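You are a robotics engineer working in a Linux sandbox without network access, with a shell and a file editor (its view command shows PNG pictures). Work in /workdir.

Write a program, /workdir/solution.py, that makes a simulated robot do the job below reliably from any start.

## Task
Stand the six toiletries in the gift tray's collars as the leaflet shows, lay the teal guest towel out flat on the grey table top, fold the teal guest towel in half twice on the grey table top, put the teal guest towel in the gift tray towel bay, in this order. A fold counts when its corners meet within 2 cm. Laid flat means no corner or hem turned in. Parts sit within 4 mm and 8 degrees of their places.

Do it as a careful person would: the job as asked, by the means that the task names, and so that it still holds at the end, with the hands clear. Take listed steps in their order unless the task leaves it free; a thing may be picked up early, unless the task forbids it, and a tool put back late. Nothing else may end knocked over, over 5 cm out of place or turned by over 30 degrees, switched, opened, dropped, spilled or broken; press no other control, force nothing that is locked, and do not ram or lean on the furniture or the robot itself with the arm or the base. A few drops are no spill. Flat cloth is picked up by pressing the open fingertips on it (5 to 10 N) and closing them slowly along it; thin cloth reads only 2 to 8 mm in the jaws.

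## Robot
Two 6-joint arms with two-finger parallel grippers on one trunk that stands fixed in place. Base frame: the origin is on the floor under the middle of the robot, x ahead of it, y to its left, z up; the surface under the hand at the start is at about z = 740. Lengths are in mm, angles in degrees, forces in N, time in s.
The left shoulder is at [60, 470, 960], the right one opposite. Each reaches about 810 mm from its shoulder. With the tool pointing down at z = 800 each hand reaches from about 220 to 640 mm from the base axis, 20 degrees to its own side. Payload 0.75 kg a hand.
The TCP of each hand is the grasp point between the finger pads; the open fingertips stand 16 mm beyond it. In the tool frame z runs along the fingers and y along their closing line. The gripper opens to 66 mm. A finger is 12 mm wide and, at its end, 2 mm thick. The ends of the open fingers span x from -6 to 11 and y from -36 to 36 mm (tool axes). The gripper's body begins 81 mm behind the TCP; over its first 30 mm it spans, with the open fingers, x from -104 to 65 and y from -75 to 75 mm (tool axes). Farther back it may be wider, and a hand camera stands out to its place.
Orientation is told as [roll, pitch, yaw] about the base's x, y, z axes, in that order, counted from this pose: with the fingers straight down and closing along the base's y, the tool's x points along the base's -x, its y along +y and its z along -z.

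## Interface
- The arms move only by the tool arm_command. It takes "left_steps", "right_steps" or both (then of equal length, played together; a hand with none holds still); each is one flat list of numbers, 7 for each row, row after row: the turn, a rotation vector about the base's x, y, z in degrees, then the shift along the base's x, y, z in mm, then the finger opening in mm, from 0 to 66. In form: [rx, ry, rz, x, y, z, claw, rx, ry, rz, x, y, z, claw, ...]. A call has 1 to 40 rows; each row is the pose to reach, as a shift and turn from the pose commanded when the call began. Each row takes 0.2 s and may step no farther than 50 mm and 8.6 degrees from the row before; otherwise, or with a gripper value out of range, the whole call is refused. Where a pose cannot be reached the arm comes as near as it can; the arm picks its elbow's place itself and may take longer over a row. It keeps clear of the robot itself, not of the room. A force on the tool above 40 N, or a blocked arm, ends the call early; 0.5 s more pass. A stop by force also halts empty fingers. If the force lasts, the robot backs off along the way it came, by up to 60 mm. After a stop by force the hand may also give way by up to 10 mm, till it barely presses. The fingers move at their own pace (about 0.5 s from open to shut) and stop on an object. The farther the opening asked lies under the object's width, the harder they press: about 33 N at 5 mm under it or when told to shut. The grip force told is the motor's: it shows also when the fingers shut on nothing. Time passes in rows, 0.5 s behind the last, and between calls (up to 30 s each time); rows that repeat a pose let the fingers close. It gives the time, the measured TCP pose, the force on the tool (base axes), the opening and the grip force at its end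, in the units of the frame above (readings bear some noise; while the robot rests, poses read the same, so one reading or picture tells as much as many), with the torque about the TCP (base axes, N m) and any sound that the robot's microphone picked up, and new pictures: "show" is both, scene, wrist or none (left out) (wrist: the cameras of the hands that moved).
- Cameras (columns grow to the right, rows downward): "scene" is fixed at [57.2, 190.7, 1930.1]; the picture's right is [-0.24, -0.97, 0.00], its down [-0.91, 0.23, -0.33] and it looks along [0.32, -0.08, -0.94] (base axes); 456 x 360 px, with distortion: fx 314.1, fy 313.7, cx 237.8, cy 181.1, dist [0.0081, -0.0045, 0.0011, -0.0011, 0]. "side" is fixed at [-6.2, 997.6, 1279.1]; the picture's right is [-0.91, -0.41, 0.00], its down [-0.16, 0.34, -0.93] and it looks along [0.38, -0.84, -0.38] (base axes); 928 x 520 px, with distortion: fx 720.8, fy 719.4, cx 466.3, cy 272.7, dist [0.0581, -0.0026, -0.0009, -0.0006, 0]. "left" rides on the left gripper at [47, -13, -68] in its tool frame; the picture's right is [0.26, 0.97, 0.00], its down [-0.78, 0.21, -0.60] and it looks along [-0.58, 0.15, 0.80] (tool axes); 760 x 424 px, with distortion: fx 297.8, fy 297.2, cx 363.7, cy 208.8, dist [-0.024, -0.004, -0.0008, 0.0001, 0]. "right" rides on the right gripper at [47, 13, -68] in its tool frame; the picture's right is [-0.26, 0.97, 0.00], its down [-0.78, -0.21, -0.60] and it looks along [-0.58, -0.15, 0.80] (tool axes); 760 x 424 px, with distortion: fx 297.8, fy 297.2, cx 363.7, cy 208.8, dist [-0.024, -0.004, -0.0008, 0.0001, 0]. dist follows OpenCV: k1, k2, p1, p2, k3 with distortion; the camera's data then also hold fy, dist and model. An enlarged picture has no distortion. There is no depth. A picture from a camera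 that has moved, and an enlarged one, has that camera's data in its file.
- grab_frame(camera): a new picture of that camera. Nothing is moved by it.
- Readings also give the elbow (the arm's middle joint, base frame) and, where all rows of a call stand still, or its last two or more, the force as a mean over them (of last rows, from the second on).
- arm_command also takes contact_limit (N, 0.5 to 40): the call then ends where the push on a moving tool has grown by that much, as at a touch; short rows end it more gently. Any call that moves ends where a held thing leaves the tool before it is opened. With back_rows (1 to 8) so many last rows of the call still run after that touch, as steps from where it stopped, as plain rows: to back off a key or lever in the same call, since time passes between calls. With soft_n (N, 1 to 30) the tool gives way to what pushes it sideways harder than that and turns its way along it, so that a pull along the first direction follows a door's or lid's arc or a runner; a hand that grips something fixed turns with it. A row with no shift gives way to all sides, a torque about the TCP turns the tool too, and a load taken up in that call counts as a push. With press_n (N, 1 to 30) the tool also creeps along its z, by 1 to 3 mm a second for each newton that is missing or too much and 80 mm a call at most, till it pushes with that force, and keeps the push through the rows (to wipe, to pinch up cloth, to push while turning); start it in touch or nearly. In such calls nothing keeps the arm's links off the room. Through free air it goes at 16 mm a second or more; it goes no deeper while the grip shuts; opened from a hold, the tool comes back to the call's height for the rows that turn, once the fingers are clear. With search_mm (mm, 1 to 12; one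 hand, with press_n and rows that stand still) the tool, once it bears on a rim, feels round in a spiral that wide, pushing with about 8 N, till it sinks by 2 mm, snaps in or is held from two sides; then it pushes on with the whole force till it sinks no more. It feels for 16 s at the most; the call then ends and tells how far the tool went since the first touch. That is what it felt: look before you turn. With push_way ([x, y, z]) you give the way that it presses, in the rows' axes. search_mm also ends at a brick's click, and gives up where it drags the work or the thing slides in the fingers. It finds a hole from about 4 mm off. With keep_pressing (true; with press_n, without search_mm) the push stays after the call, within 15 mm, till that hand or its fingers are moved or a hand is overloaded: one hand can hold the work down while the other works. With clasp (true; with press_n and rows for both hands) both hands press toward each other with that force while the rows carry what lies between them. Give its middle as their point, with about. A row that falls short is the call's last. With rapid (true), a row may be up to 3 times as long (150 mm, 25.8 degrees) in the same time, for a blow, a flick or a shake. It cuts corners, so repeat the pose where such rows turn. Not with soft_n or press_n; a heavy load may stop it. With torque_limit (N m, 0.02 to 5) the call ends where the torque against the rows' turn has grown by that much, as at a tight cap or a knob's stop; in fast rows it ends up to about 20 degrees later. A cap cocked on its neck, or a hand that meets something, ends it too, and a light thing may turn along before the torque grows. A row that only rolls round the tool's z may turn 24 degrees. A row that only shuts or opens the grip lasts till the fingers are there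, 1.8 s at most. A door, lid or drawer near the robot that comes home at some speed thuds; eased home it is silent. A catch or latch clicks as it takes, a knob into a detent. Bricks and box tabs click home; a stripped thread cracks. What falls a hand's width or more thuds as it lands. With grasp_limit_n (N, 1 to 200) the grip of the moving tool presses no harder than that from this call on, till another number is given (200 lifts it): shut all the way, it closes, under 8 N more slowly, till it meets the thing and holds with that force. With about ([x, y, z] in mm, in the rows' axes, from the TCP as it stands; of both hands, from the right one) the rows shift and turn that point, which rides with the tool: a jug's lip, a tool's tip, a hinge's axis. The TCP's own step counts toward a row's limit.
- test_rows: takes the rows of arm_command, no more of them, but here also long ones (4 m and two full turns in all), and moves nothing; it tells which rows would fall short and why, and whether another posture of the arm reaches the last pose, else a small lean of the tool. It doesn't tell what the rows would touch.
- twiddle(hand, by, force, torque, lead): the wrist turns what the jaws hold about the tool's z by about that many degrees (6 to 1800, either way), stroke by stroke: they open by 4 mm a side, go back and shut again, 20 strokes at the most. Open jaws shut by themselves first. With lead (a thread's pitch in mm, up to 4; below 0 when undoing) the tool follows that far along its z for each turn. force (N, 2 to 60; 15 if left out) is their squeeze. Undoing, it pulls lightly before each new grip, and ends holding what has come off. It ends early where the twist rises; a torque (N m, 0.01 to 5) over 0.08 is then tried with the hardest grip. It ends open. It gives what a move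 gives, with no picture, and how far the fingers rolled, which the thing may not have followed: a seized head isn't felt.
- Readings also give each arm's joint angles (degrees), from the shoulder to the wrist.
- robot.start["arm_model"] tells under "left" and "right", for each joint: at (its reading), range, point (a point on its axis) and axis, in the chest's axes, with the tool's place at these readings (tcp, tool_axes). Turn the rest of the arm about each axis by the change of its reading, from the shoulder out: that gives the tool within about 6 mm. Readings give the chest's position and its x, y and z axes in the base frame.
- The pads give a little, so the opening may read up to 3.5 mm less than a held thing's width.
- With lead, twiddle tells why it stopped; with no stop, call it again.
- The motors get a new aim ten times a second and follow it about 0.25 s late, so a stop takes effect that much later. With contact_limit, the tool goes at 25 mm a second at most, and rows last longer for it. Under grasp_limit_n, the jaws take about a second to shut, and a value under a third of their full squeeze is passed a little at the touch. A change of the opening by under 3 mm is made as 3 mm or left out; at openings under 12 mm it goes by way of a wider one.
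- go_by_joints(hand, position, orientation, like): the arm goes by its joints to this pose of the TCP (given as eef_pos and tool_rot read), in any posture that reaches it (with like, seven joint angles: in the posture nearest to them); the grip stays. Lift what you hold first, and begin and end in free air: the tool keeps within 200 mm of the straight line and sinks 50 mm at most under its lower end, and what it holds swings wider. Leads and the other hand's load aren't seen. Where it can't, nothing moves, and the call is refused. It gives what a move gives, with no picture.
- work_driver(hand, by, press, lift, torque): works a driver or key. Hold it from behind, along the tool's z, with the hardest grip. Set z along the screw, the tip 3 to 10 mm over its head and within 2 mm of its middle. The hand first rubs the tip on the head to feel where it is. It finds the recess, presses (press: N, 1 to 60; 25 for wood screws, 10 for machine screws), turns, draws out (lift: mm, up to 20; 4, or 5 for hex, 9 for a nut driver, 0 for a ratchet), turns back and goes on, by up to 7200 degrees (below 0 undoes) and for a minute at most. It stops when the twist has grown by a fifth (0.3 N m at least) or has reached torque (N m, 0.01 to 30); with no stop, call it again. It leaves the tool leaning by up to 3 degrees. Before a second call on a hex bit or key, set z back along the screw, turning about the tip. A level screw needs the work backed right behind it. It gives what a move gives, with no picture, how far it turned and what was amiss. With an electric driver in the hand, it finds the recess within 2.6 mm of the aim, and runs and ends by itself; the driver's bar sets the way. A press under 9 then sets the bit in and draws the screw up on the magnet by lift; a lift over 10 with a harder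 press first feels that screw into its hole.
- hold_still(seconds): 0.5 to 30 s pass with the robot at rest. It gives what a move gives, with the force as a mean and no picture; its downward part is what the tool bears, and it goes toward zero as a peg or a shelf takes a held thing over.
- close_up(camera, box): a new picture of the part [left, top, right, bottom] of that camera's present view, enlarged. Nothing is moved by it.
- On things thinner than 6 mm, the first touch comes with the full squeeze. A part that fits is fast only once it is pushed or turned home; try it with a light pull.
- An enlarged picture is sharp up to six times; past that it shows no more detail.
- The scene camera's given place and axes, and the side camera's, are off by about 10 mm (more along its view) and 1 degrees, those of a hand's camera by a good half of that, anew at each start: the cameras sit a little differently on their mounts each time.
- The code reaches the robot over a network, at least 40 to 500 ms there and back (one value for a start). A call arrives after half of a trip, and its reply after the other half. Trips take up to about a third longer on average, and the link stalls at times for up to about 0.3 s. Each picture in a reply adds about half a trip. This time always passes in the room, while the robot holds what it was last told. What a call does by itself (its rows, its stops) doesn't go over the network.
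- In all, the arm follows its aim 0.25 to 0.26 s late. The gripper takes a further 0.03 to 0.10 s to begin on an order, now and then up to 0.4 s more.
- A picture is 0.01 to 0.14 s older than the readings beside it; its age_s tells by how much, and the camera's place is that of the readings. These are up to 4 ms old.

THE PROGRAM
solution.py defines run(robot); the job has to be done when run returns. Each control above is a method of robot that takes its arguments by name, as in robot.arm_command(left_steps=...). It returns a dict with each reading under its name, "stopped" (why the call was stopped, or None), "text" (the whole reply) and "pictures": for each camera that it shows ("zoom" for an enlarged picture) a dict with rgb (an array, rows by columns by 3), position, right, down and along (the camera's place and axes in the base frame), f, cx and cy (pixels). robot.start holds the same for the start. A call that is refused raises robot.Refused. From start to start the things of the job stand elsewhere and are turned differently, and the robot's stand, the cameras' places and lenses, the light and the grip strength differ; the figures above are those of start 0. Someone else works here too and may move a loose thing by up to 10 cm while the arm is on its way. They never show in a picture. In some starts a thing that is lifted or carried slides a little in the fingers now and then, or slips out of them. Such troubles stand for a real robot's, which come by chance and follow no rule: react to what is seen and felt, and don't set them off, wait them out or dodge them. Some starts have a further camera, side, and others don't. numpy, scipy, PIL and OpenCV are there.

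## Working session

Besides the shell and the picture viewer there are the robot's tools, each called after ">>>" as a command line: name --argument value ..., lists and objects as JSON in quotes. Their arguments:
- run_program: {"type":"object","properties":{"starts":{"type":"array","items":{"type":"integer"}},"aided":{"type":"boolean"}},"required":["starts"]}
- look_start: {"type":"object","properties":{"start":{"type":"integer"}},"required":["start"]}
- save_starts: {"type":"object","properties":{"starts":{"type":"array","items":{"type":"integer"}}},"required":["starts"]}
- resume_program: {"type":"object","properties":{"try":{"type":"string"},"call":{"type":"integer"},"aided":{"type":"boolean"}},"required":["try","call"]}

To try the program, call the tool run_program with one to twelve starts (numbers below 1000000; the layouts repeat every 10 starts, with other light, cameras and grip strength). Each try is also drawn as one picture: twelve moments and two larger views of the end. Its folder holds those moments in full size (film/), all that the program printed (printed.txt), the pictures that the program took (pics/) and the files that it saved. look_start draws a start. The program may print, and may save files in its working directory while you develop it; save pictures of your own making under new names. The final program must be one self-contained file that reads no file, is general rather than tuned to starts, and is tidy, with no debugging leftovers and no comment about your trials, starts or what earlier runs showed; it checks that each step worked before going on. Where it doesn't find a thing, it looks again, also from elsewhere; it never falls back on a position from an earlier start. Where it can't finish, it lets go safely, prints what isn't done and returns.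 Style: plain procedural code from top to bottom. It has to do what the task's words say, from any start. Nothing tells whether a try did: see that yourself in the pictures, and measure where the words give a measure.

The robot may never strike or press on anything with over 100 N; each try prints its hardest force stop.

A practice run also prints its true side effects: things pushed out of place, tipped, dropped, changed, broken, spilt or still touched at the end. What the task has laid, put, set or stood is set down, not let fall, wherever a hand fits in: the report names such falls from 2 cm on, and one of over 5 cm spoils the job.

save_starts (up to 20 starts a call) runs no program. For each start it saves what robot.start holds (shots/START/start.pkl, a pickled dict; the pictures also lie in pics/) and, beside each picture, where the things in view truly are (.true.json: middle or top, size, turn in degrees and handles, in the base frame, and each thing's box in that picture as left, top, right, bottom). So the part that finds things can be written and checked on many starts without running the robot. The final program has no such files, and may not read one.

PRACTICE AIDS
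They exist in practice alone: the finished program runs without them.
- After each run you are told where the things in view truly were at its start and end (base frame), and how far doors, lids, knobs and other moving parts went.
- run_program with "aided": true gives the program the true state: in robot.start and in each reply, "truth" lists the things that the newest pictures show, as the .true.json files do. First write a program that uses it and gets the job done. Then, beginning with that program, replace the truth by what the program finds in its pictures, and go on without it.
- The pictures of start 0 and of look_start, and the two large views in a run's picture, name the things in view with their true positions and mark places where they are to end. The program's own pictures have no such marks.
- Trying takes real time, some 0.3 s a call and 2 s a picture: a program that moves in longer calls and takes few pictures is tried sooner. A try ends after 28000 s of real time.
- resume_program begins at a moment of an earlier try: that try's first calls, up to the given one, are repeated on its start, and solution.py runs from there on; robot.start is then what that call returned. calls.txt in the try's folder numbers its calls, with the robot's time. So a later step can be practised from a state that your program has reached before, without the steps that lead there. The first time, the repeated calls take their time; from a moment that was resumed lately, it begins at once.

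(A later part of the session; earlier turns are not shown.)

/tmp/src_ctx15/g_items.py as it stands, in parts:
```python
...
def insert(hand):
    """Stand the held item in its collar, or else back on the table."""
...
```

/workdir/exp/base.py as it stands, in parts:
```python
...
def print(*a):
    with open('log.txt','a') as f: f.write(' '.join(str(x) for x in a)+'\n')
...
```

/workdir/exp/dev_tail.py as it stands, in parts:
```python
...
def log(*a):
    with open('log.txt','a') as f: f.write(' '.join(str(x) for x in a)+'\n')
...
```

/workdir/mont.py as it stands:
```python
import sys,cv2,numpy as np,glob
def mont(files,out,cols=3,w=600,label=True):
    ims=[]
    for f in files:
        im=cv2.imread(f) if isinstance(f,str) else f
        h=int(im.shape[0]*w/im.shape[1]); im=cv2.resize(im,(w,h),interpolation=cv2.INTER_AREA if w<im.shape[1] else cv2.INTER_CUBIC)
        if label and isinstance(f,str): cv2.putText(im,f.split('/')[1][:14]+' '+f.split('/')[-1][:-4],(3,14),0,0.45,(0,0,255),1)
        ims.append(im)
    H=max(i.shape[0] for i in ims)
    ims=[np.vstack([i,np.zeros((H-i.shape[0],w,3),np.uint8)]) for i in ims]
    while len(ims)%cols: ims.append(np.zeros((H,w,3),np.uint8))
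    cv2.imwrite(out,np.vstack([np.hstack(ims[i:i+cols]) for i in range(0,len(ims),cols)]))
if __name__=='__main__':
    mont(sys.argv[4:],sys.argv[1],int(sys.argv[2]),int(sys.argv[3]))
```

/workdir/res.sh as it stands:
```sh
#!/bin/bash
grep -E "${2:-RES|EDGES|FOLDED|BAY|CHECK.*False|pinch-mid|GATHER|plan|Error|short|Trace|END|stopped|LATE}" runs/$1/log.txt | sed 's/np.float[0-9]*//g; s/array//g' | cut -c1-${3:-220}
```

```bash
cd /workdir && for s in 14 32 35 33 34 39; do echo "== $s"; grep -E "VARIANT|RES0|RES1|RES2|REShang|RESlaid|RES3|pinch-mid|GATHER take_crease|plan" runs/073_start$s/log.txt | sed 's/np.float[0-9]*//g; s/array//g' | cut -c1-230; done
```

```text
== 14
VARIANT 10 10.0 10.0 [(150, 90), (20, 90), (-40, 45)]
RES0 711 3233 0.99 [[199, 281, 743], [196, -76, 743], [487, -79, 744], [493, 275, 743]]
   GATHER take_crease 7 True [('l', 3.6), ('r', 3.6)]
   pinch-mid [('l', ([  5.6, -22.6])), ('r', ([ 9.1, 22.3]))]
   plan [365.  50. 740.] 0.0 [[68, 68, 68, 52, 44], [68, 68, 68, 60, 52]]
RES1 far-near [4. 4.] [-3.  1.] z [747. 749. 743. 743.]
   GATHER take_crease 10 True [('l', 8.4)]
   pinch-mid [('l', ([73.4, -1.1]))]
   plan [320.5  90.  740. ] -90.0 [[1, 1, 21, 43, 59, 59, 51, 51, 51, 43, 35]]
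REShang spread 26.7 ABCD [[-5, -16, 69], [1, -1, 60], [2, 7, 58], [1, 10, 69]] [235.0, 645.0] [('l', [323.0, 635.0, 946.0], 8.4)]
RESlaid spread 11.4 ABCD [[-1, -6, 3], [1, 5, 9], [2, 5, 15], [-1, -3, 19]] [231.0, 244.0] [('l', [320.0, 99.0, 754.0], 8.0)]
RES2 spread 11.4 ABCD [[-2, -6, 3], [1, 5, 9], [1, 5, 15], [-1, -3, 19]] [232.0, 249.0] []
RESlaid spread 17.1 ABCD [[-4, -2, 9], [0, 6, 15], [2, 6, 22], [0, -10, 26]] [254.0, -334.0] [('r', [321.0, -481.0, 767.0], 8.2)]
RES3 spread 17.0 ABCD [[-3, -2, 9], [1, 5, 15], [2, 7, 22], [1, -10, 26]] [254.0, -334.0] []
== 32
VARIANT 2 10.0 0.0 [(150, 90), (20, 90), (-40, 45)]
RES0 460 1132 1.0 [[225, 270, 743], [229, -87, 746], [516, -81, 746], [519, 273, 743]]
   GATHER take_crease 7 True [('l', 5.1), ('r', 4.2)]
   pinch-mid [('l', ([  2.3, -18.1])), ('r', ([ 5.6, 25.2]))]
   plan [410. 110. 740.] 180.0 [[69, 69, 69, 53, 45], [68, 68, 68, 60, 52]]
RES1 far-near [4. 1.] [5. 4.] z [743. 744. 756. 749.]
   GATHER take_crease 10 True [('l', 9.0)]
   pinch-mid [('l', ([-61.8,   2.9]))]
   plan [345.3  70.  740. ] -90.0 [[1, 1, 21, 43, 59, 59, 51, 51, 51, 43, 27]]
REShang spread 39.8 ABCD [[1, -18, 62], [-3, -4, 53], [-6, 2, 53], [9, 21, 63]] [412.0, 649.0] [('l', [348.0, 645.0, 952.0], 9.0)]
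RESlaid spread 18.6 ABCD [[4, -5, 3], [-4, 5, 10], [-8, 6, 16], [8, -5, 20]] [410.0, 232.0] [('l', [348.0, 79.0, 752.0], 8.6)]
RES2 spread 19.2 ABCD [[4, -6, 3], [-4, 4, 9], [-7, 6, 16], [8, -6, 20]] [411.0, 238.0] []
RESlaid spread 23.3 ABCD [[3, -4, 9], [-4, 6, 17], [-8, 8, 23], [8, -9, 26]] [397.0, -332.0] [('r', [337.0, -477.0, 767.0], 9.3)]
RES3 spread 23.3 ABCD [[3, -4, 9], [-4, 6, 17], [-8, 8, 23], [8, -9, 25]] [397.0, -332.0] []
== 35
VARIANT 9 20.0 10.0 [(0, 52), (-50, 36)]
RES0 429 1113 1.0 [[203, 270, 743], [209, -86, 747], [495, -83, 746], [498, 271, 743]]
   GATHER take_crease 7 True [('l', 4.3), ('r', 4.1)]
   pinch-mid [('l', ([  2.1, -20.1])), ('r', ([ 3. , 28.4]))]
   plan [350.  65. 740.] 0.0 [[67, 67, 67, 43, 35], [67, 67, 67, 51, 43]]
RES1 far-near [-3.  8.] [-12.   7.] z [749. 753. 743. 743.]
   GATHER take_crease 10 True [('l', 10.7)]
   pinch-mid [('l', ([54.7,  5.6]))]
   plan [313.4  90.  740. ] -90.0 [[1, 1, 21, 43, 59, 59, 51, 51, 51, 51, 35]]
REShang spread 41.1 ABCD [[-7, -20, 66], [-1, -2, 54], [-3, 6, 56], [11, 16, 65]] [233.0, 742.0] [('l', [313.0, 743.0, 943.0], 9.3)]
RESlaid spread 16.3 ABCD [[-4, -6, 3], [-4, 4, 14], [2, 8, 16], [8, -7, 23]] [232.0, 241.0] [('l', [314.0, 97.0, 755.0], 8.1)]
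RES2 spread 16.2 ABCD [[-4, -6, 3], [-4, 4, 14], [2, 9, 16], [8, -6, 23]] [232.0, 241.0] []
RESlaid spread 19.1 ABCD [[-6, -1, 9], [-4, 4, 21], [4, 8, 23], [6, -11, 29]] [257.0, -230.0] [('r', [327.0, -376.0, 766.0], 8.4)]
RES3 spread 18.1 ABCD [[-6, -1, 9], [-4, 4, 21], [4, 8, 23], [6, -10, 28]] [257.0, -230.0] []
== 33
VARIANT 6 10.0 20.0 [(150, 90), (20, 90), (-40, 45)]
RES0 387 906 0.99 [[216, 262, 743], [224, -84, 746], [516, -78, 743], [509, 277, 743]]
   GATHER take_crease 7 True [('l', 4.3), ('r', 6.2)]
   pinch-mid [('l', ([ 14.6, -29.2])), ('r', ([ 5.2, 17.1]))]
   plan [410. 110. 740.] 180.0 [[68, 68, 68, 52, 44], [68, 68, 68, 53, 45]]
RES1 far-near [-6.  8.] [ 7. 10.] z [743. 743. 748. 748.]
   GATHER take_crease 10 True [('l', 11.4)]
   pinch-mid [('l', ([-52. ,  -5.3]))]
   plan [336.2  70.  740. ] -90.0 [[1, 1, 21, 43, 59, 59, 51, 51, 51, 51, 27]]
REShang spread 31.1 ABCD [[0, -16, 49], [-2, -4, 28], [0, 4, 59], [2, 15, 65]] [390.0, 747.0] [('l', [339.0, 735.0, 947.0], 10.4)]
RESlaid spread 39.2 ABCD [[1, 2, 4], [-6, 20, 5], [-2, -6, 16], [7, -16, 20]] [397.0, 242.0] [('l', [337.0, 78.0, 751.0], 10.3)]
RES2 spread 40.2 ABCD [[1, 2, 4], [-6, 21, 4], [-1, -7, 16], [7, -17, 20]] [397.0, 243.0] []
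RESlaid spread 43.4 ABCD [[1, 4, 10], [-5, 22, 12], [-2, -6, 22], [6, -20, 25]] [403.0, -228.0] [('r', [345.0, -381.0, 768.0], 8.8)]
RES3 spread 42.4 ABCD [[1, 4, 10], [-5, 22, 12], [-2, -6, 22], [6, -19, 25]] [403.0, -228.0] []
== 34
VARIANT 5 20.0 20.0 [(0, 52), (-50, 36)]
RES0 699 2857 1.0 [[212, 292, 743], [194, -66, 743], [487, -81, 743], [506, 272, 746]]
   GATHER take_crease 7 True [('l', 4.0), ('r', 3.8)]
   pinch-mid [('l', ([  0.7, -26.1])), ('r', ([15.5, 14.2]))]
   plan [365.  35. 740.] 0.0 [[68, 68, 68, 44, 36], [67, 67, 67, 59, 51]]
RES1 far-near [-5. -8.] [ 6. -7.] z [751. 748. 743. 743.]
   GATHER take_crease 10 True [('l', 10.3)]
   pinch-mid [('l', ([69.9, -8.4]))]
   plan [312.2  90.  740. ] -90.0 [[1, 1, 21, 43, 59, 59, 51, 51, 51, 43, 35]]
REShang spread 43.3 ABCD [[5, -16, 61], [11, -15, 40], [-2, 11, 46], [-13, 21, 65]] [231.0, 645.0] [('l', [313.0, 638.0, 947.0], 7.9)]
RESlaid spread 38.3 ABCD [[6, -7, 3], [12, 12, 3], [-1, 8, 7], [-17, -13, 14]] [231.0, 256.0] [('l', [312.0, 98.0, 754.0], 8.1)]
RES2 spread 38.4 ABCD [[6, -7, 3], [13, 12, 3], [-1, 8, 7], [-17, -12, 14]] [231.0, 259.0] []
RESlaid spread 46.0 ABCD [[8, -1, 9], [10, 14, 13], [-2, 11, 17], [-16, -24, 34]] [246.0, -329.0] [('r', [311.0, -479.0, 768.0], 7.8)]
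RES3 spread 45.8 ABCD [[8, -2, 9], [11, 14, 13], [-2, 12, 17], [-16, -24, 34]] [245.0, -328.0] []
== 39
VARIANT 8 10.0 10.0 [(0, 52), (-50, 36)]
RES0 409 1286 1.0 [[220, 276, 743], [221, -80, 743], [511, -83, 744], [516, 272, 743]]
   GATHER take_crease 7 True [('l', 3.8), ('r', 3.8)]
   pinch-mid [('l', ([  5.5, -20.2])), ('r', ([ 6.6, 22.2]))]
   plan [410. 110. 740.] 180.0 [[69, 69, 69, 61, 53], [68, 68, 68, 60, 52]]
RES1 far-near [ 6. -1.] [8. 3.] z [743. 744. 750. 748.]
   GATHER take_crease 10 True [('l', 9.5)]
   pinch-mid [('l', ([-59.1,   3.2]))]
   plan [387.  50. 740.] -90.0 [[1, 1, 21, 43, 59, 59, 51, 51, 35, 27, 13]]
REShang spread 36.4 ABCD [[-9, -14, 45], [-4, -10, 27], [1, 8, 55], [13, 15, 67]] [442.0, 590.0] [('l', [386.0, 588.0, 949.0], 7.5)]
RESlaid spread 40.0 ABCD [[-4, 4, 3], [-9, 18, 4], [2, -7, 15], [12, -16, 20]] [447.0, 220.0] [('l', [395.0, 60.0, 757.0], 7.0)]
RES2 spread 39.4 ABCD [[-4, 4, 3], [-8, 18, 4], [2, -8, 15], [12, -16, 20]] [446.0, 236.0] []
RESlaid spread 39.4 ABCD [[-2, 5, 9], [-8, 19, 11], [0, -8, 21], [8, -17, 26]] [442.0, -382.0] [('r', [386.0, -531.0, 768.0], 8.2)]
RES3 spread 38.5 ABCD [[-2, 5, 9], [-8, 19, 11], [0, -8, 21], [8, -16, 26]] [442.0, -382.0] []
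```

```bash
cd /workdir && cat src/a_motion.py
```

```text
"""Pack the gift tray: six toiletries into their collars, then the towel spread, folded and laid in.

Lengths are in mm and angles in degrees, in the base frame. A pose is a pair (point, axes).
A hand's pose is that of the point midway between its fingertips.
"""
import cv2
import numpy as np
from scipy.optimize import least_squares
from scipy.spatial import ConvexHull

HANDS = ("left", "right")
SIDE = {"left": 1, "right": -1}
OTHER = {"left": "right", "right": "left"}
TABLE = 740.0
X, Y, Z = np.eye(3)
S = {}  # all that is measured during the job


class GiveUp(Exception):
    """A step that did not work, however it was tried."""


# ---------------------------------------------------------------- geometry

def turn(vector):
    return cv2.Rodrigues(np.radians(np.asarray(vector, float)))[0]


def turn_of(axes):
    return np.degrees(cv2.Rodrigues(axes)[0].ravel())


def length(v):
    return float(np.linalg.norm(v))


def unit(v):
    return v / (np.linalg.norm(v, axis=-1, keepdims=True) + 1e-9)


def wrap(angle, period=360):
    return (angle + period / 2) % period - period / 2


def bearing(v):
    return float(np.degrees(np.arctan2(v[1], v[0])))


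def heading(yaw):
    return turn(Z * yaw)[:, 0]


def at(point, z):
    return np.array([point[0], point[1], z], float)


def chain(a, b):
    """The pose b, given in the frame a, in the frame that a is given in."""
    return a[0] + a[1] @ b[0], a[1] @ b[1]


def inverse(pose):
    return -pose[1].T @ pose[0], pose[1].T


def placed(pose, points):
    return pose[0] + points @ pose[1].T


def nudged(pose, step):
    """The pose turned about its own point by step[:3] and shifted by step[3:]."""
    return pose[0] + step[3:], turn(step[:3]) @ pose[1]


def step_between(a, b):
    return np.r_[turn_of(b[1] @ a[1].T), b[0] - a[0]]


def attitude(yaw, tilt=0.0, roll=0.0):
    """Tool axes of a hand that faces yaw, its fingers leaning forward from straight down by tilt."""
    return turn(Z * yaw) @ turn(-Y * tilt) @ turn(X * roll) @ np.diag([-1.0, 1.0, -1.0])


# ---------------------------------------------------------------- the arms

TIP = 16.0  # from the TCP to the fingertips
PAD_MIDDLE = 2.0 * X  # the pads lie a little beside the tool's axis
FOREARM_TO_TOOL = np.array([[0.0, 0, 1], [0, 1, 0], [-1, 0, 0]])
JOINT_LOW = np.array([-170, -88, -76, -170, 15, -170])
JOINT_HIGH = np.array([170, 78, 75, 170, 123, 170])
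FRICTION_LAG = np.array([0.27, 0.56, 0.49, 0.15, 0.14, 0.32])  # how far a moving joint trails its aim


def set_up_arms(robot):
    S.update(robot=robot, reply=robot.start, arm={}, held={})
    chest = np.array(robot.start["chest position"])
    for hand in HANDS:
        model = robot.start["arm_model"][hand]
        shoulder, elbow, wrist = (np.array(model["point"][i]) for i in (1, 3, 5))
        S["arm"][hand] = dict(
            shoulder=chest + shoulder,
            links=(length(elbow - shoulder), length(wrist - elbow), length(model["tcp"] - wrist) + TIP),
            offsets=np.zeros(6), lag=np.zeros(6), claw=66.0)


def forward(hand, q):
    """The hand's pose at these joint angles."""
    arm = S["arm"][hand]
    upper, fore, tool = arm["links"]
    waist = turn(Z * q[0])
    forearm = waist @ turn(Y * (q[1] + q[2]))
    axes = forearm @ turn(X * q[3]) @ turn(Y * q[4]) @ turn(X * q[5]) @ FOREARM_TO_TOOL
    elbow = arm["shoulder"] + upper * (waist @ turn(Y * q[1]))[:, 2]
    return elbow + fore * forearm[:, 0] + tool * axes[:, 2], axes


def joints(hand, pose):
    """The joint angles that give the pose, or that come nearest to it."""
    arm = S["arm"][hand]
    upper, fore, tool = arm["links"]
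    wrist = pose[0] - tool * pose[1][:, 2] - arm["shoulder"]
    span = length(wrist)
    at_shoulder = np.degrees(np.arccos(np.clip((upper**2 + span**2 - fore**2) / (2 * upper * span), -1, 1)))
    at_elbow = np.degrees(np.arccos(np.clip((upper**2 + fore**2 - span**2) / (2 * upper * fore), -1, 1)))
    q = [bearing(wrist), bearing([wrist[2], length(wrist[:2])]) - at_shoulder, 90 - at_elbow]
    m = (turn(Z * q[0]) @ turn(Y * (q[1] + q[2]))).T @ pose[1] @ FOREARM_TO_TOOL.T
    bend = np.degrees(np.arccos(np.clip(m[0, 0], -1, 1)))
    return np.array(q + [bearing([-m[2, 0], m[1, 0]]), bend, bearing([m[0, 2], m[0, 1]])])


def true_pose(hand, q):
    """Where the hand really is when its joints read q."""
    point, axes = forward(hand, q + S["arm"][hand]["offsets"])
    return point + axes @ PAD_MIDDLE, axes


def read_joints(hand, pose):
    """What the joints read when the hand really is at the pose."""
    return joints(hand, (pose[0] - pose[1] @ PAD_MIDDLE, pose[1])) - S["arm"][hand]["offsets"]


def slack(hand, pose):
    """How far the joints are from their nearest limit at the pose; negative if it is out of reach."""
    q = read_joints(hand, pose)
    return float(min((q - JOINT_LOW).min(), (JOINT_HIGH - q).min()))


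def joints_now(hand):
    roll, pitch, yaw = S["reply"][hand + "_tool_rot"]
    axes = attitude(yaw, -pitch, roll)
    return joints(hand, (np.array(S["reply"][hand + "_eef_pos"]) + TIP * axes[:, 2], axes))


def hand_pose(hand):
    return true_pose(hand, joints_now(hand))


def opening(hand):
    return S["reply"][hand + "_opening"]


def force(hand):
    return np.array(S["reply"][hand + "_ft_force"])


def command(**arguments):
    S["reply"] = S["robot"].arm_command(**arguments)
    return S["reply"]["stopped"]


def tcp_step(hand, q_from, q_to):
    """The turn and shift of a row that takes the joints from one reading to another."""
    (a, a_axes), (b, b_axes) = forward(hand, q_from), forward(hand, q_to)
    return step_between((a - TIP * a_axes[:, 2], a_axes), (b - TIP * b_axes[:, 2], b_axes))


def within_reach(hand, pose):
    """The pose, drawn toward the shoulder if the arm is too short for it."""
    upper, fore, tool = S["arm"][hand]["links"]
    wrist = pose[0] - tool * pose[1][:, 2] - S["arm"][hand]["shoulder"]
    return pose[0] - unit(wrist) * max(0, length(wrist) - 0.989 * (upper + fore)), pose[1]


def joint_track(hand, poses, counts):
    """Joint readings along straight lines through the poses, and each joint's lag on the way."""
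    q, lag, start = joints_now(hand), S["arm"][hand]["lag"], hand_pose(hand)
    track = []
    for pose, count in zip(poses, counts):
        step = step_between(start, pose)
        for i in range(1, count + 1):
            q_next = read_joints(hand, within_reach(hand, nudged(start, step * i / count)))
            moving = np.abs(q_next - q) > 0.04
            lag = np.where(moving, np.sign(q_next - q) * FRICTION_LAG, lag)
            q = np.where(moving, q_next, q)
            track.append((q_next, lag))
        start = pose
    return track


def eased(tracks, aims):
    """The tracks, with further rows wherever one would step farther than a row may."""
    result = {hand: [] for hand in tracks}
    for i in range(len(next(iter(tracks.values())))):
        steps = [tcp_step(hand, aims[hand], sum(track[i])) for hand, track in tracks.items()]
        parts = 1 + int(max(max(length(step[:3]) / 8.2, length(step[3:]) / 48) for step in steps))
        for hand, track in tracks.items():
            q, lag = track[i]
            result[hand] += [(aim - lag, lag) for aim in np.linspace(aims[hand], q + lag, parts + 1)[1:]]
        aims = {hand: sum(track[i]) for hand, track in tracks.items()}
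    return result


def move(paths, pace=32.0, rest=0, widen=0.0, **options):
    """Take each hand through its list of poses, all in step, at pace mm a row, leading the aim by the joints'
    friction, while the fingers part by widen mm a row. Returns why the move was stopped, or None."""
    spans = []
    for hand, poses in paths.items():
        steps = [step_between(a, b) for a, b in zip([hand_pose(hand)] + poses, poses)]
        spans.append([max(length(s[3:]) / pace, length(s[:3]) / min(6.0, 2 + pace / 5)) for s in steps])
    counts = np.maximum(np.ceil(np.max(spans, axis=0)), 1).astype(int)
    tracks = {hand: joint_track(hand, poses, counts) for hand, poses in paths.items()}
    aims = {hand: joints_now(hand) + S["arm"][hand]["lag"] for hand in paths}
    tracks = eased({hand: track + track[-1:] * rest for hand, track in tracks.items()}, aims)
    for first in range(0, len(next(iter(tracks.values()))), 40):
        rows, before = {}, {hand: joints_now(hand) for hand in paths}
        for hand, track in tracks.items():
            rows[hand + "_steps"] = []
            for q, lag in track[first:first + 40]:
                S["arm"][hand]["claw"] = np.clip(S["arm"][hand]["claw"] + widen, 0, 66)
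                rows[hand + "_steps"] += [float(v) for v in (*tcp_step(hand, aims[hand], q + lag), S["arm"][hand]["claw"])]
        stopped = command(**rows, **options)
        for hand, track in tracks.items():
            q, lag = track[first:first + 40][-1]
            aims[hand] = q + lag
            short = np.clip(q + lag - joints_now(hand), -FRICTION_LAG, FRICTION_LAG)
            far = np.abs(joints_now(hand) - before[hand]) > 0.15
            S["arm"][hand]["lag"] = np.zeros(6) if stopped else np.where(far, lag, short)
        if stopped:
            return stopped
    return None


def go(hand, *poses, **options):
    return move({hand: list(poses)}, **options)


def settle(goals, within=1.5, tries=4):
    """Correct the hands until they rest that near their goals; height counts for less."""
    for _ in range(tries):
        off = {hand: [goal] for hand, goal in goals.items()
               if length((step_between(hand_pose(hand), goal) * [1, 1, 1, 1, 1, 0.4])) > within}
        if not off or move(off, pace=10):
            return


def shifted(hand, shift):
    point, axes = hand_pose(hand)
    return point + shift, axes


def set_claws(openings, rows=2, **options):
    """Take the fingers to these openings, evenly over that many rows."""
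    steps = {}
    for hand, width in openings.items():
        widths = [*np.linspace(min(66, max(0, opening(hand))), width, rows)[1:], width]
        steps[hand + "_steps"] = [float(v) for w in widths for v in (0, 0, 0, 0, 0, 0, w)]
        S["arm"][hand]["claw"] = float(width)
    return command(**steps, **options)
```

```bash
cd /workdir && cat > t61.py <<'E'
import re,sys,glob,numpy as np
np.set_printoptions(suppress=True,precision=1,linewidth=200)
def vec(s): return np.array([float(x) for x in s.split()])
for d in sorted(glob.glob('runs/07[0-3]_start*')):
    try: L=open(d+'/log.txt').read().replace('array','').splitlines()
    except: continue
    for i,l in enumerate(L):
        if 'pinch-mid' in l:
            j=i; sights={'left':[],'right':[]}; calls=[]
            while j>0 and 'SHOW' not in L[j] and 'resumed' not in L[j]:
                j-=1
                m=re.match(r'\s+sight (\w+) \[(.*?)\] -> \[(.*?)\] true \[(.*?)\]',L[j])
                if m: sights[m[1]].insert(0,(vec(m[2]),vec(m[3]),vec(m[4])))
                if L[j].startswith('#') and ' n=' in L[j]: calls.insert(0,L[j])
            pm={m[0]:vec(m[1].replace(',',' ')) for m in re.findall(r"\('(\w)', \(\[(.*?)\]\)",l)}
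            for h in sights:
                if len(sights[h])!=2 or h[0] not in pm: continue
                one=len(pm)==1; ax=1 if one else 0
                def pose(c): m=re.search(h[0]+r' n=\d+ \[(.*?)\] F=\[(.*?)\]',c); return vec(m[1]),vec(m[2])
                dn=[c for c in calls if 'come_down' in c]; ga=[c for c in calls if 'gather' in c]
                sv,se,tr=[np.mean([s[k] for s in sights[h]],0) for k in range(3)]
                p0,f0=pose(dn[-1]); p1,f1=pose(ga[-1])
                print(d[5:],'F2' if one else 'F1',h[0],'survey-true %5.1f sight-true %5.1f (%5.1f %5.1f) down-sight %5.1f gathermove %5.1f endsmove %5.1f final %5.1f'%(sv[ax]-tr[ax],se[ax]-tr[ax],*[s[1][ax]-s[2][ax] for s in sights[h]],p0[ax]-se[ax],p1[ax]-p0[ax],p1[ax]-pm[h[0]][ax]-tr[ax],pm[h[0]][ax]),'z',p0[2],p1[2],'F',f0)
E
python3 t61.py
```

```text
071_start11 F2 l survey-true   0.5 sight-true  -1.2 ( -5.0   2.7) down-sight   0.6 gathermove  -0.5 endsmove   0.6 final  -1.7 z 743.2 743.6 F [-3.5  1.3 14. ]
072_start11 F2 l survey-true   0.5 sight-true   1.4 (  0.1   2.7) down-sight  -1.6 gathermove  -1.6 endsmove  -4.9 final   3.1 z 743.4 743.8 F [-1.5 -0.1 11.7]
073_start14 F1 l survey-true   7.0 sight-true   9.6 ( 12.6   6.6) down-sight  -6.2 gathermove   1.7 endsmove  -0.5 final   5.6 z 744.5 744.7 F [-1.1 -0.3 10.9]
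073_start14 F1 r survey-true   4.1 sight-true  10.0 ( 13.4   6.7) down-sight  -1.7 gathermove   0.8 endsmove   0.0 final   9.1 z 744.8 744.9 F [-3.1 -3.3 13.2]
073_start14 F2 l survey-true  -3.5 sight-true  -4.5 ( -7.8  -1.2) down-sight  -1.2 gathermove  -0.4 endsmove  -5.0 final  -1.1 z 747.1 747.3 F [-2.5  4.3 13.8]
073_start32 F1 l survey-true   2.6 sight-true   1.6 (  3.5  -0.3) down-sight   2.8 gathermove   1.9 endsmove   4.0 final   2.3 z 744.3 744.3 F [-3.1  3.9 11.1]
073_start32 F1 r survey-true   4.5 sight-true   7.0 (  9.1   4.9) down-sight   4.3 gathermove  -0.7 endsmove   5.0 final   5.6 z 744.8 744.7 F [-1.  -1.7 12.8]
073_start32 F2 l survey-true   5.0 sight-true   5.5 (  3.9   7.1) down-sight  -1.4 gathermove  -6.2 endsmove  -5.0 final   2.9 z 746.8 746.9 F [-7.6  7.3 11.7]
073_start33 F1 l survey-true   8.8 sight-true   9.1 ( 10.7   7.5) down-sight   8.1 gathermove   2.9 endsmove   5.5 final  14.6 z 741.1 741.1 F [-6.8  5.3 13.5]
073_start33 F1 r survey-true   3.2 sight-true   3.1 (  4.4   1.8) down-sight   4.7 gathermove  -0.1 endsmove   2.5 final   5.2 z 744.1 743.6 F [-3.1 -5.  11.6]
073_start33 F2 l survey-true  -9.3 sight-true  -2.2 (  6.5 -11.0) down-sight  -0.3 gathermove  -0.2 endsmove   2.5 final  -5.3 z 743.2 742.9 F [-4.7  2.4 14.3]
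073_start34 F1 l survey-true  14.6 sight-true  10.6 ( 12.8   8.5) down-sight  -5.4 gathermove   2.0 endsmove   6.5 final   0.7 z 744.6 745.1 F [-1.9 -0.1 11.3]
073_start34 F1 r survey-true   8.4 sight-true  15.4 ( 16.2  14.7) down-sight  -2.4 gathermove   1.0 endsmove  -1.5 final  15.5 z 743.5 743.4 F [-2.7 -3.4 12.9]
073_start34 F2 l survey-true  -6.0 sight-true  -5.5 ( -5.1  -6.0) down-sight  -1.2 gathermove  -2.2 endsmove  -0.5 final  -8.4 z 747.0 747.2 F [-0.8  0.6 15.2]
073_start35 F1 l survey-true   3.0 sight-true   4.4 (  5.4   3.4) down-sight  -1.5 gathermove   2.7 endsmove   3.5 final   2.1 z 742.7 743.2 F [-6.   4.7 13.1]
073_start35 F1 r survey-true   4.9 sight-true   3.5 (  5.9   1.1) down-sight  -0.9 gathermove   3.9 endsmove   3.5 final   3.0 z 744.0 744.5 F [-6.3 -8.6 10.9]
073_start35 F2 l survey-true   4.5 sight-true   3.1 (  1.9   4.3) down-sight  -0.6 gathermove  -1.9 endsmove  -5.0 final   5.6 z 744.7 744.6 F [-2.1  4.3 16.3]
073_start36 F1 l survey-true   9.2 sight-true   7.1 (  8.5   5.7) down-sight   4.0 gathermove  -0.4 endsmove   1.0 final   9.7 z 742.9 743.0 F [-3.8  1.7 12.2]
073_start36 F1 r survey-true   5.1 sight-true   7.4 (  9.1   5.7) down-sight   7.6 gathermove   2.4 endsmove   2.0 final  15.4 z 743.0 743.1 F [ -8.7 -10.3  11.3]
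073_start36 F2 l survey-true  -1.7 sight-true   5.9 ( 16.6  -4.9) down-sight  -2.8 gathermove  -2.4 endsmove  -8.0 final   8.7 z 745.1 744.9 F [-2.5  1.5 13.9]
073_start36 F1 l survey-true   9.0 sight-true   7.4 (  8.9   6.0) down-sight   3.8 gathermove   0.2 endsmove   2.0 final   9.4 z 742.7 742.9 F [-0.5  1.  13.3]
073_start36 F1 r survey-true   4.5 sight-true   8.3 ( 10.6   6.0) down-sight   6.7 gathermove   3.6 endsmove   7.5 final  11.1 z 743.1 743.4 F [ -9.9 -12.6  10.2]
073_start36 F1 l survey-true  10.5 sight-true   8.3 (  9.8   6.9) down-sight   4.8 gathermove  -1.1 endsmove   3.5 final   8.5 z 742.6 742.8 F [-2.2  2.4 14.1]
073_start36 F1 r survey-true   4.5 sight-true   7.6 (  9.5   5.8) down-sight   5.7 gathermove   0.1 endsmove  -2.5 final  15.9 z 743.0 742.8 F [0.9 1.7 9.9]
073_start37 F1 l survey-true   0.9 sight-true   1.4 (  2.0   0.7) down-sight   4.4 gathermove   3.4 endsmove   7.0 final   2.2 z 742.9 743.1 F [-3.8  3.8 10.9]
073_start37 F1 r survey-true  -0.5 sight-true   0.9 (  2.5  -0.7) down-sight   5.3 gathermove   2.1 endsmove   5.5 final   2.8 z 742.1 741.9 F [-4.1 -3.9 12.4]
073_start37 F1 l survey-true   1.2 sight-true   0.9 (  1.9   0.0) down-sight   2.2 gathermove   2.4 endsmove   4.5 final   1.0 z 742.9 742.8 F [-3.   2.7 11.9]
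073_start37 F1 r survey-true  -0.2 sight-true   1.1 (  1.8   0.5) down-sight   6.6 gathermove   3.2 endsmove   8.5 final   2.4 z 742.1 742.1 F [-8.7 -9.7  9.7]
073_start37 F1 l survey-true   1.1 sight-true   0.2 (  1.7  -1.2) down-sight   3.9 gathermove   1.3 endsmove   4.5 final   0.9 z 742.8 743.2 F [-1.6 -0.6 11.7]
073_start37 F1 r survey-true  -0.6 sight-true   1.2 (  1.7   0.8) down-sight   4.4 gathermove   2.4 endsmove   6.5 final   1.5 z 742.3 742.0 F [-5.9 -6.6 10.7]
073_start37 F1 l survey-true   2.9 sight-true   2.7 (  5.6  -0.2) down-sight   4.2 gathermove   0.0 endsmove  -3.0 final   9.9 z 743.0 743.2 F [-3.4  3.5 14.4]
073_start37 F1 r survey-true   1.0 sight-true   2.6 (  3.0   2.2) down-sight   6.4 gathermove   2.3 endsmove   1.5 final   9.8 z 742.9 743.2 F [-5.8 -6.8 10.4]
073_start38 F1 l survey-true   4.4 sight-true   3.1 (  4.4   1.9) down-sight   5.9 gathermove  -0.1 endsmove  -1.0 final   9.9 z 743.5 743.9 F [-2.9  0.6 11.1]
073_start38 F1 r survey-true   2.4 sight-true   7.2 (  8.2   6.1) down-sight   3.5 gathermove   1.5 endsmove   6.0 final   6.2 z 745.2 745.6 F [-3.5 -2.8 10.4]
073_start38 F1 l survey-true   3.4 sight-true   2.6 (  3.5   1.7) down-sight   2.9 gathermove   0.7 endsmove   1.0 final   5.2 z 743.5 744.3 F [-4.8  3.  10.9]
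073_start38 F1 r survey-true   7.3 sight-true  11.4 ( 17.1   5.7) down-sight   7.5 gathermove   3.3 endsmove   3.0 final  19.2 z 744.9 745.5 F [-6.  -9.1 11. ]
073_start39 F1 l survey-true   5.1 sight-true   4.6 (  5.5   3.8) down-sight   4.7 gathermove  -0.3 endsmove   3.5 final   5.5 z 743.3 743.7 F [-2.  -0.3 11.8]
073_start39 F1 r survey-true   3.8 sight-true   3.9 (  6.5   1.4) down-sight   5.9 gathermove   0.8 endsmove   4.0 final   6.6 z 745.7 745.9 F [-6.3 -7.3 13.5]
073_start39 F2 l survey-true  -3.0 sight-true   2.0 (  4.4  -0.3) down-sight  -0.0 gathermove  -3.3 endsmove  -4.5 final   3.2 z 745.9 745.6 F [-3.8  3.3 13.3]
```

```bash
cd /workdir && for s in 36 37 38; do echo "== $s"; grep -E "RES0|RES1|FOLDED|pinch-mid|GATHER take_crease|plan|RESULT|sight left .*None|GiveUp|Stopped" runs/073_start$s/log.txt | sed 's/np.float[0-9]*//g; s/array//g' | cut -c1-150 | awk '!(/RES1/ && $0==last1){print} /RES1/{last1=$0}' | head -70; done
```

```text
== 36
RES0 419 1257 1.0 [[271, 289, 743], [274, -66, 747], [566, -66, 746], [567, 291, 743]]
   GATHER take_crease 7 True [('l', 6.0), ('r', 6.2)]
   pinch-mid [('l', ([  9.7, -22.3])), ('r', ([15.4, 21.3]))]
RESULT take_crease True 433 1334
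   plan [410. 110. 740.] 180.0 [[69, 69, 69, 53, 45], [68, 68, 68, 60, 52]]
RESULT fold_once True 438 1408
FOLDED 1 True [ 6.  11.6] 1.01 True
RES1 far-near [ 5. -8.] [-23.  -6.] z [752. 743. 752. 751.]
   sight left [467.1 -73.3 740. ] -> None true [517. -72. 752.]
RESULT take_crease False 446 1427
RESULT fold_again False 446 1427
FOLDED 1 True [ 5.9 11.6] 1.01 True
   GATHER take_crease 10 True [('l', 10.6)]
   pinch-mid [('l', ([-40.2,   8.7]))]
RESULT take_crease True 463 1488
   plan [413.5  10.  740. ] -90.0 [[1, 1, 21, 43, 59, 59, 51, 51, 51, 27, 1]]
RESULT fold_again True 472 1621
FOLDED 2 True [16.  16.5] 1.08 False
RESULT put_in False 480 1640
FOLDED 2 True [16.7 16.5] 1.08 False
RESULT put_in False 488 1657
FOLDED 2 True [16.2 17. ] 1.09 False
RESULT put_in False 496 1676
RES0 617 2327 1.0 [[269, 287, 743], [276, -67, 746], [572, -64, 748], [567, 291, 743]]
   GATHER take_crease 7 True [('l', 4.1), ('r', 4.3)]
   pinch-mid [('l', ([  9.4, -21. ])), ('r', ([11.1, 21. ]))]
RESULT take_crease True 631 2377
   plan [410. 110. 740.] 180.0 [[69, 69, 69, 53, 45], [68, 68, 68, 52, 44]]
RESULT fold_once True 636 2452
FOLDED 1 True [4. 9.] 1.01 True
RES1 far-near [6. 2.] [-13.   2.] z [744. 746. 755. 750.]
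   sight left [470.9 -70.  740. ] -> None true [526. -63. 755.]
RESULT take_crease False 644 2471
RESULT fold_again False 644 2471
FOLDED 1 True [4.8 9.6] 1.0 True
   sight left [472.6 -70.  740. ] -> None true [526. -63. 755.]
RESULT take_crease False 652 2490
RESULT fold_again False 652 2490
FOLDED 1 True [4. 7.] 1.01 True
   sight left [472.2 -70.9 740. ] -> None true [526. -63. 755.]
RESULT take_crease False 660 2510
RESULT fold_again False 660 2510
RES0 972 4066 1.0 [[271, 290, 743], [274, -67, 745], [570, -63, 747], [565, 292, 744]]
   GATHER take_crease 7 True [('l', 4.1), ('r', 4.3)]
   pinch-mid [('l', ([  8.5, -23. ])), ('r', ([15.9, 19.4]))]
RESULT take_crease True 985 4107
   plan [410. 110. 740.] 180.0 [[68, 68, 68, 60, 44], [68, 68, 68, 60, 44]]
RESULT fold_once True 990 4170
FOLDED 1 True [2.9 7.9] 1.0 True
RES1 far-near [ 1. -4.] [-18.  -2.] z [749. 744. 754. 754.]
   sight left [468.2 -71.3 740. ] -> None true [520. -68. 754.]
RESULT take_crease False 998 4186
RESULT fold_again False 998 4186
FOLDED 1 True [2.5 8.9] 1.0 True
   sight left [468.5 -70.1 740. ] -> None true [520. -68. 754.]
RESULT take_crease False 1006 4204
RESULT fold_again False 1006 4204
FOLDED 1 True [2. 7.] 1.0 True
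   sight left [467.5 -70.8 740. ] -> None true [520. -68. 754.]
RESULT take_crease False 1014 4226
RESULT fold_again False 1014 4226
== 37
RES0 545 1983 1.0 [[228, 274, 743], [230, -82, 744], [516, -86, 746], [526, 269, 743]]
   GATHER take_crease 7 True [('l', 3.7), ('r', 4.0)]
   pinch-mid [('l', ([  2.2, -20.5])), ('r', ([ 2.8, 24.1]))]
RESULT take_crease True 559 2027
   plan [410. 110. 740.] 180.0 [[68, 68, 68, 60, 44], [69, 69, 69, 61, 53]]
RESULT fold_once True 564 2103
FOLDED 1 False [10.2  9.7] 1.04 False
RES1 far-near [1. 3.] [8. 4.] z [743. 743. 753. 748.]
RES0 668 2651 1.0 [[228, 276, 743], [224, -81, 743], [515, -87, 746], [524, 269, 743]]
   GATHER take_crease 7 True [('l', 3.4), ('r', 3.7)]
   pinch-mid [('l', ([  1. , -19.1])), ('r', ([ 2.4, 26.1]))]
RESULT take_crease True 681 2702
   plan [410. 110. 740.] 180.0 [[69, 69, 69, 53, 45], [68, 68, 68, 60, 52]]
RESULT fold_once True 686 2771
FOLDED 1 True [8.4 9.7] 1.04 True
RES1 far-near [2. 3.] [9. 3.] z [744. 744. 753. 749.]
RESULT fold_again False 692 2783
FOLDED 1 True [8. 9.] 1.04 True
RESULT fold_again False 698 2794
FOLDED 1 True [7.8 9.2] 1.04 True
RESULT fold_again False 704 2807
RES0 826 3408 1.0 [[225, 273, 743], [226, -83, 743], [516, -86, 748], [522, 270, 743]]
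   GATHER take_crease 7 True [('l', 3.7), ('r', 3.7)]
   pinch-mid [('l', ([  0.9, -17.7])), ('r', ([ 1.5, 22.3]))]
RESULT take_crease True 840 3456
   plan [410. 110. 740.] 180.0 [[68, 68, 68, 60, 44], [68, 68, 68, 60, 52]]
RESULT fold_once True 845 3513
FOLDED 1 True [9.2 9.4] 1.05 True
RES1 far-near [0. 3.] [5. 3.] z [743. 744. 755. 749.]
   sight left [470. -68. 740.] -> None true [536. -70. 744.]
RESULT take_crease False 853 3527
RESULT fold_again False 853 3527
FOLDED 1 True [9.3 7.7] 1.05 True
   sight left [470.4 -68.  740. ] -> None true [536. -70. 744.]
RESULT take_crease False 861 3542
RESULT fold_again False 861 3542
FOLDED 1 True [9.3 9. ] 1.04 True
   sight left [470.5 -68.  740. ] -> None true [536. -70. 744.]
RESULT take_crease False 869 3556
RESULT fold_again False 869 3556
RES0 968 3929 0.99 [[240, 284, 748], [218, -60, 743], [511, -85, 752], [531, 266, 751]]
   GATHER take_crease 7 True [('l', 4.3), ('r', 4.3)]
   pinch-mid [('l', ([  9.9, -20.1])), ('r', ([ 9.8, 24.5]))]
RESULT take_crease True 982 3967
   plan [410. 110. 740.] 180.0 [[68, 68, 68, 52, 44], [69, 69, 69, 61, 53]]
RESULT fold_once True 987 4020
FOLDED 1 True [5.8 9.3] 1.03 True
RES1 far-near [-18.  -7.] [-12.  -3.] z [743. 743. 757. 757.]
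   sight left [463.1 -70.  740. ] -> None true [528. -70. 757.]
RESULT take_crease False 995 4037
RESULT fold_again False 995 4037
FOLDED 1 True [5.8 8.9] 1.03 True
   sight left [464.9 -72.  740. ] -> None true [528. -70. 757.]
RESULT take_crease False 1003 4056
RESULT fold_again False 1003 4056
FOLDED 1 True [ 5.7 10.4] 1.03 True
   sight left [464.7 -72.  740. ] -> None true [528. -70. 757.]
RESULT take_crease False 1011 4074
RESULT fold_again False 1011 4074
== 38
RES0 353 969 1.0 [[212, 266, 743], [219, -80, 743], [510, -78, 743], [509, 281, 743]]
   GATHER take_crease 7 True [('l', 4.1), ('r', 3.9)]
   pinch-mid [('l', ([  9.9, -24.4])), ('r', ([ 6.2, 16.1]))]
RESULT take_crease True 366 1031
   plan [410. 110. 740.] 180.0 [[68, 68, 68, 52, 44], [68, 68, 68, 52, 44]]
RESULT fold_once True 371 1117
FOLDED 1 False [ 1.4 13.5] 0.99 False
RES1 far-near [-12.  10.] [ 3. 10.] z [743. 743. 749. 747.]
RES0 782 3712 0.98 [[217, 264, 743], [203, -77, 748], [491, -89, 758], [514, 265, 743]]
   GATHER take_crease 7 True [('l', 4.1), ('r', 4.1)]
   pinch-mid [('l', ([  5.2, -19.9])), ('r', ([19.2, 22.1]))]
RESULT take_crease True 795 3748
   plan [410. 110. 740.] 180.0 [[69, 69, 69, 53, 45], [68, 68, 68, 60, 52]]
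RESULT fold_once True 800 3791
FOLDED 1 True [0.1 8.3] 0.99 True
RES1 far-near [-4.  1.] [-17.   3.] z [744. 743. 766. 749.]
```

```bash
cd /workdir && cat kv.py dev.py | head -80; grep -n "FOLDED 2" runs/073_start{14,32,33,34,35,39}/log.txt | cut -c1-150; ls runs/073_start33 runs/073_start33/pics | head -20
```

```text
import sys,re,pickle,numpy as np,cv2
from mont import mont
ims=[]
for run in sys.argv[3].split(','):
    K,s=pickle.load(open(f'runs/{run}/keep.pkl','rb'))
    for k in K:
        if 'u8' in k and re.search(sys.argv[4],k['tag']):
            im=np.ascontiguousarray(k['u8'][...,::-1]); cv2.putText(im,f"{run[:3]} {k['tag']} {k['n']}",(5,28),0,.9,(0,255,255),2); ims.append(im)
mont(ims[int(sys.argv[5]):int(sys.argv[6])] if len(sys.argv)>5 else ims,'v/a.png',int(sys.argv[1]),int(sys.argv[2])); print(len(ims))
import pickle,types,sys,glob,time
exec(''.join(open(f).read() for f in sorted(glob.glob('/workdir/src/[a-y]_*.py'))))
np.set_printoptions(suppress=True,linewidth=200,precision=2)
def tr(r,name):
    for t in r.get('truth') or []:
        if t['name']==name: return t
def boot(start):
    rb=types.SimpleNamespace(start=start); set_up_arms(rb); set_up_cameras(rb); return rb
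def draw(view,sets,k=1):
    im=np.clip(view['rgb'],0,255).astype(np.uint8)[...,::-1].copy()
    if k!=1: im=cv2.resize(im,None,fx=k,fy=k,interpolation=cv2.INTER_CUBIC)
    for P,c in sets:
        if len(P)==0: continue
        for u in (project(view,P)+.5)*k-.5:
            if np.abs(u).max()<5000: cv2.circle(im,(int(u[0]*16),int(u[1]*16)),12,c,-1,cv2.LINE_AA,4)
    return im
from mont import mont
NAMES={'bath foam':'small bath foam bottle','soap':'rose soap carton','shower gel':'small shower gel bottle','bath oil':'bath oil vial','lip balm':'lip balm stick','body butter':'body butter jar','towel':'teal guest towel','tray':'gift tray','leaflet':'gift set leaflet'}
def load(run):
    K,s=pickle.load(open(f'/workdir/runs/{run}/keep.pkl','rb')); S.clear(); S.update(s)
    for k in K:
        k['raw']=k['u8'].astype(np.float32); k['rgb']=k['raw']*S['camera'][k['name']]['balance'].astype(np.float32)
    return K
import json
def state(run):
    S.clear(); S.update(pickle.load(open(f'/workdir/runs/{run}/state.pkl','rb')))
def pic(run,f,name=None,op=None):
    p=json.load(open(f'/workdir/runs/{run}/pics/{f}.json')); p['rgb']=cv2.imread(f'/workdir/runs/{run}/pics/{f}.png')[...,::-1].copy()
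    v=view_of(name or f.split('_')[1],p)
    if op is not None: v['opening']=op
    return v
runs/073_start14/log.txt:948:FOLDED 2 True [-0.9 11. ] 0.99 True
runs/073_start32/log.txt:592:FOLDED 2 True [10.  14.2] 1.07 False
runs/073_start33/log.txt:510:FOLDED 2 True [ 9.8 22.9] 1.12 False
runs/073_start34/log.txt:923:FOLDED 2 True [ 7.2 19. ] 1.01 True
runs/073_start35/log.txt:567:FOLDED 2 True [ 9.4 19.4] 1.08 True
runs/073_start39/log.txt:556:FOLDED 2 True [15.3 21.1] 1.11 False
runs/073_start33:
calls.txt
film
film.png
keep.pkl
log.txt
pics
printed.txt
solution.py
state.pkl
state_103.pkl
state_128.pkl
state_177.pkl
state_220.pkl
state_277.pkl
state_331.pkl
state_365.pkl
state_387.pkl
state_410.pkl
state_436.pkl
```

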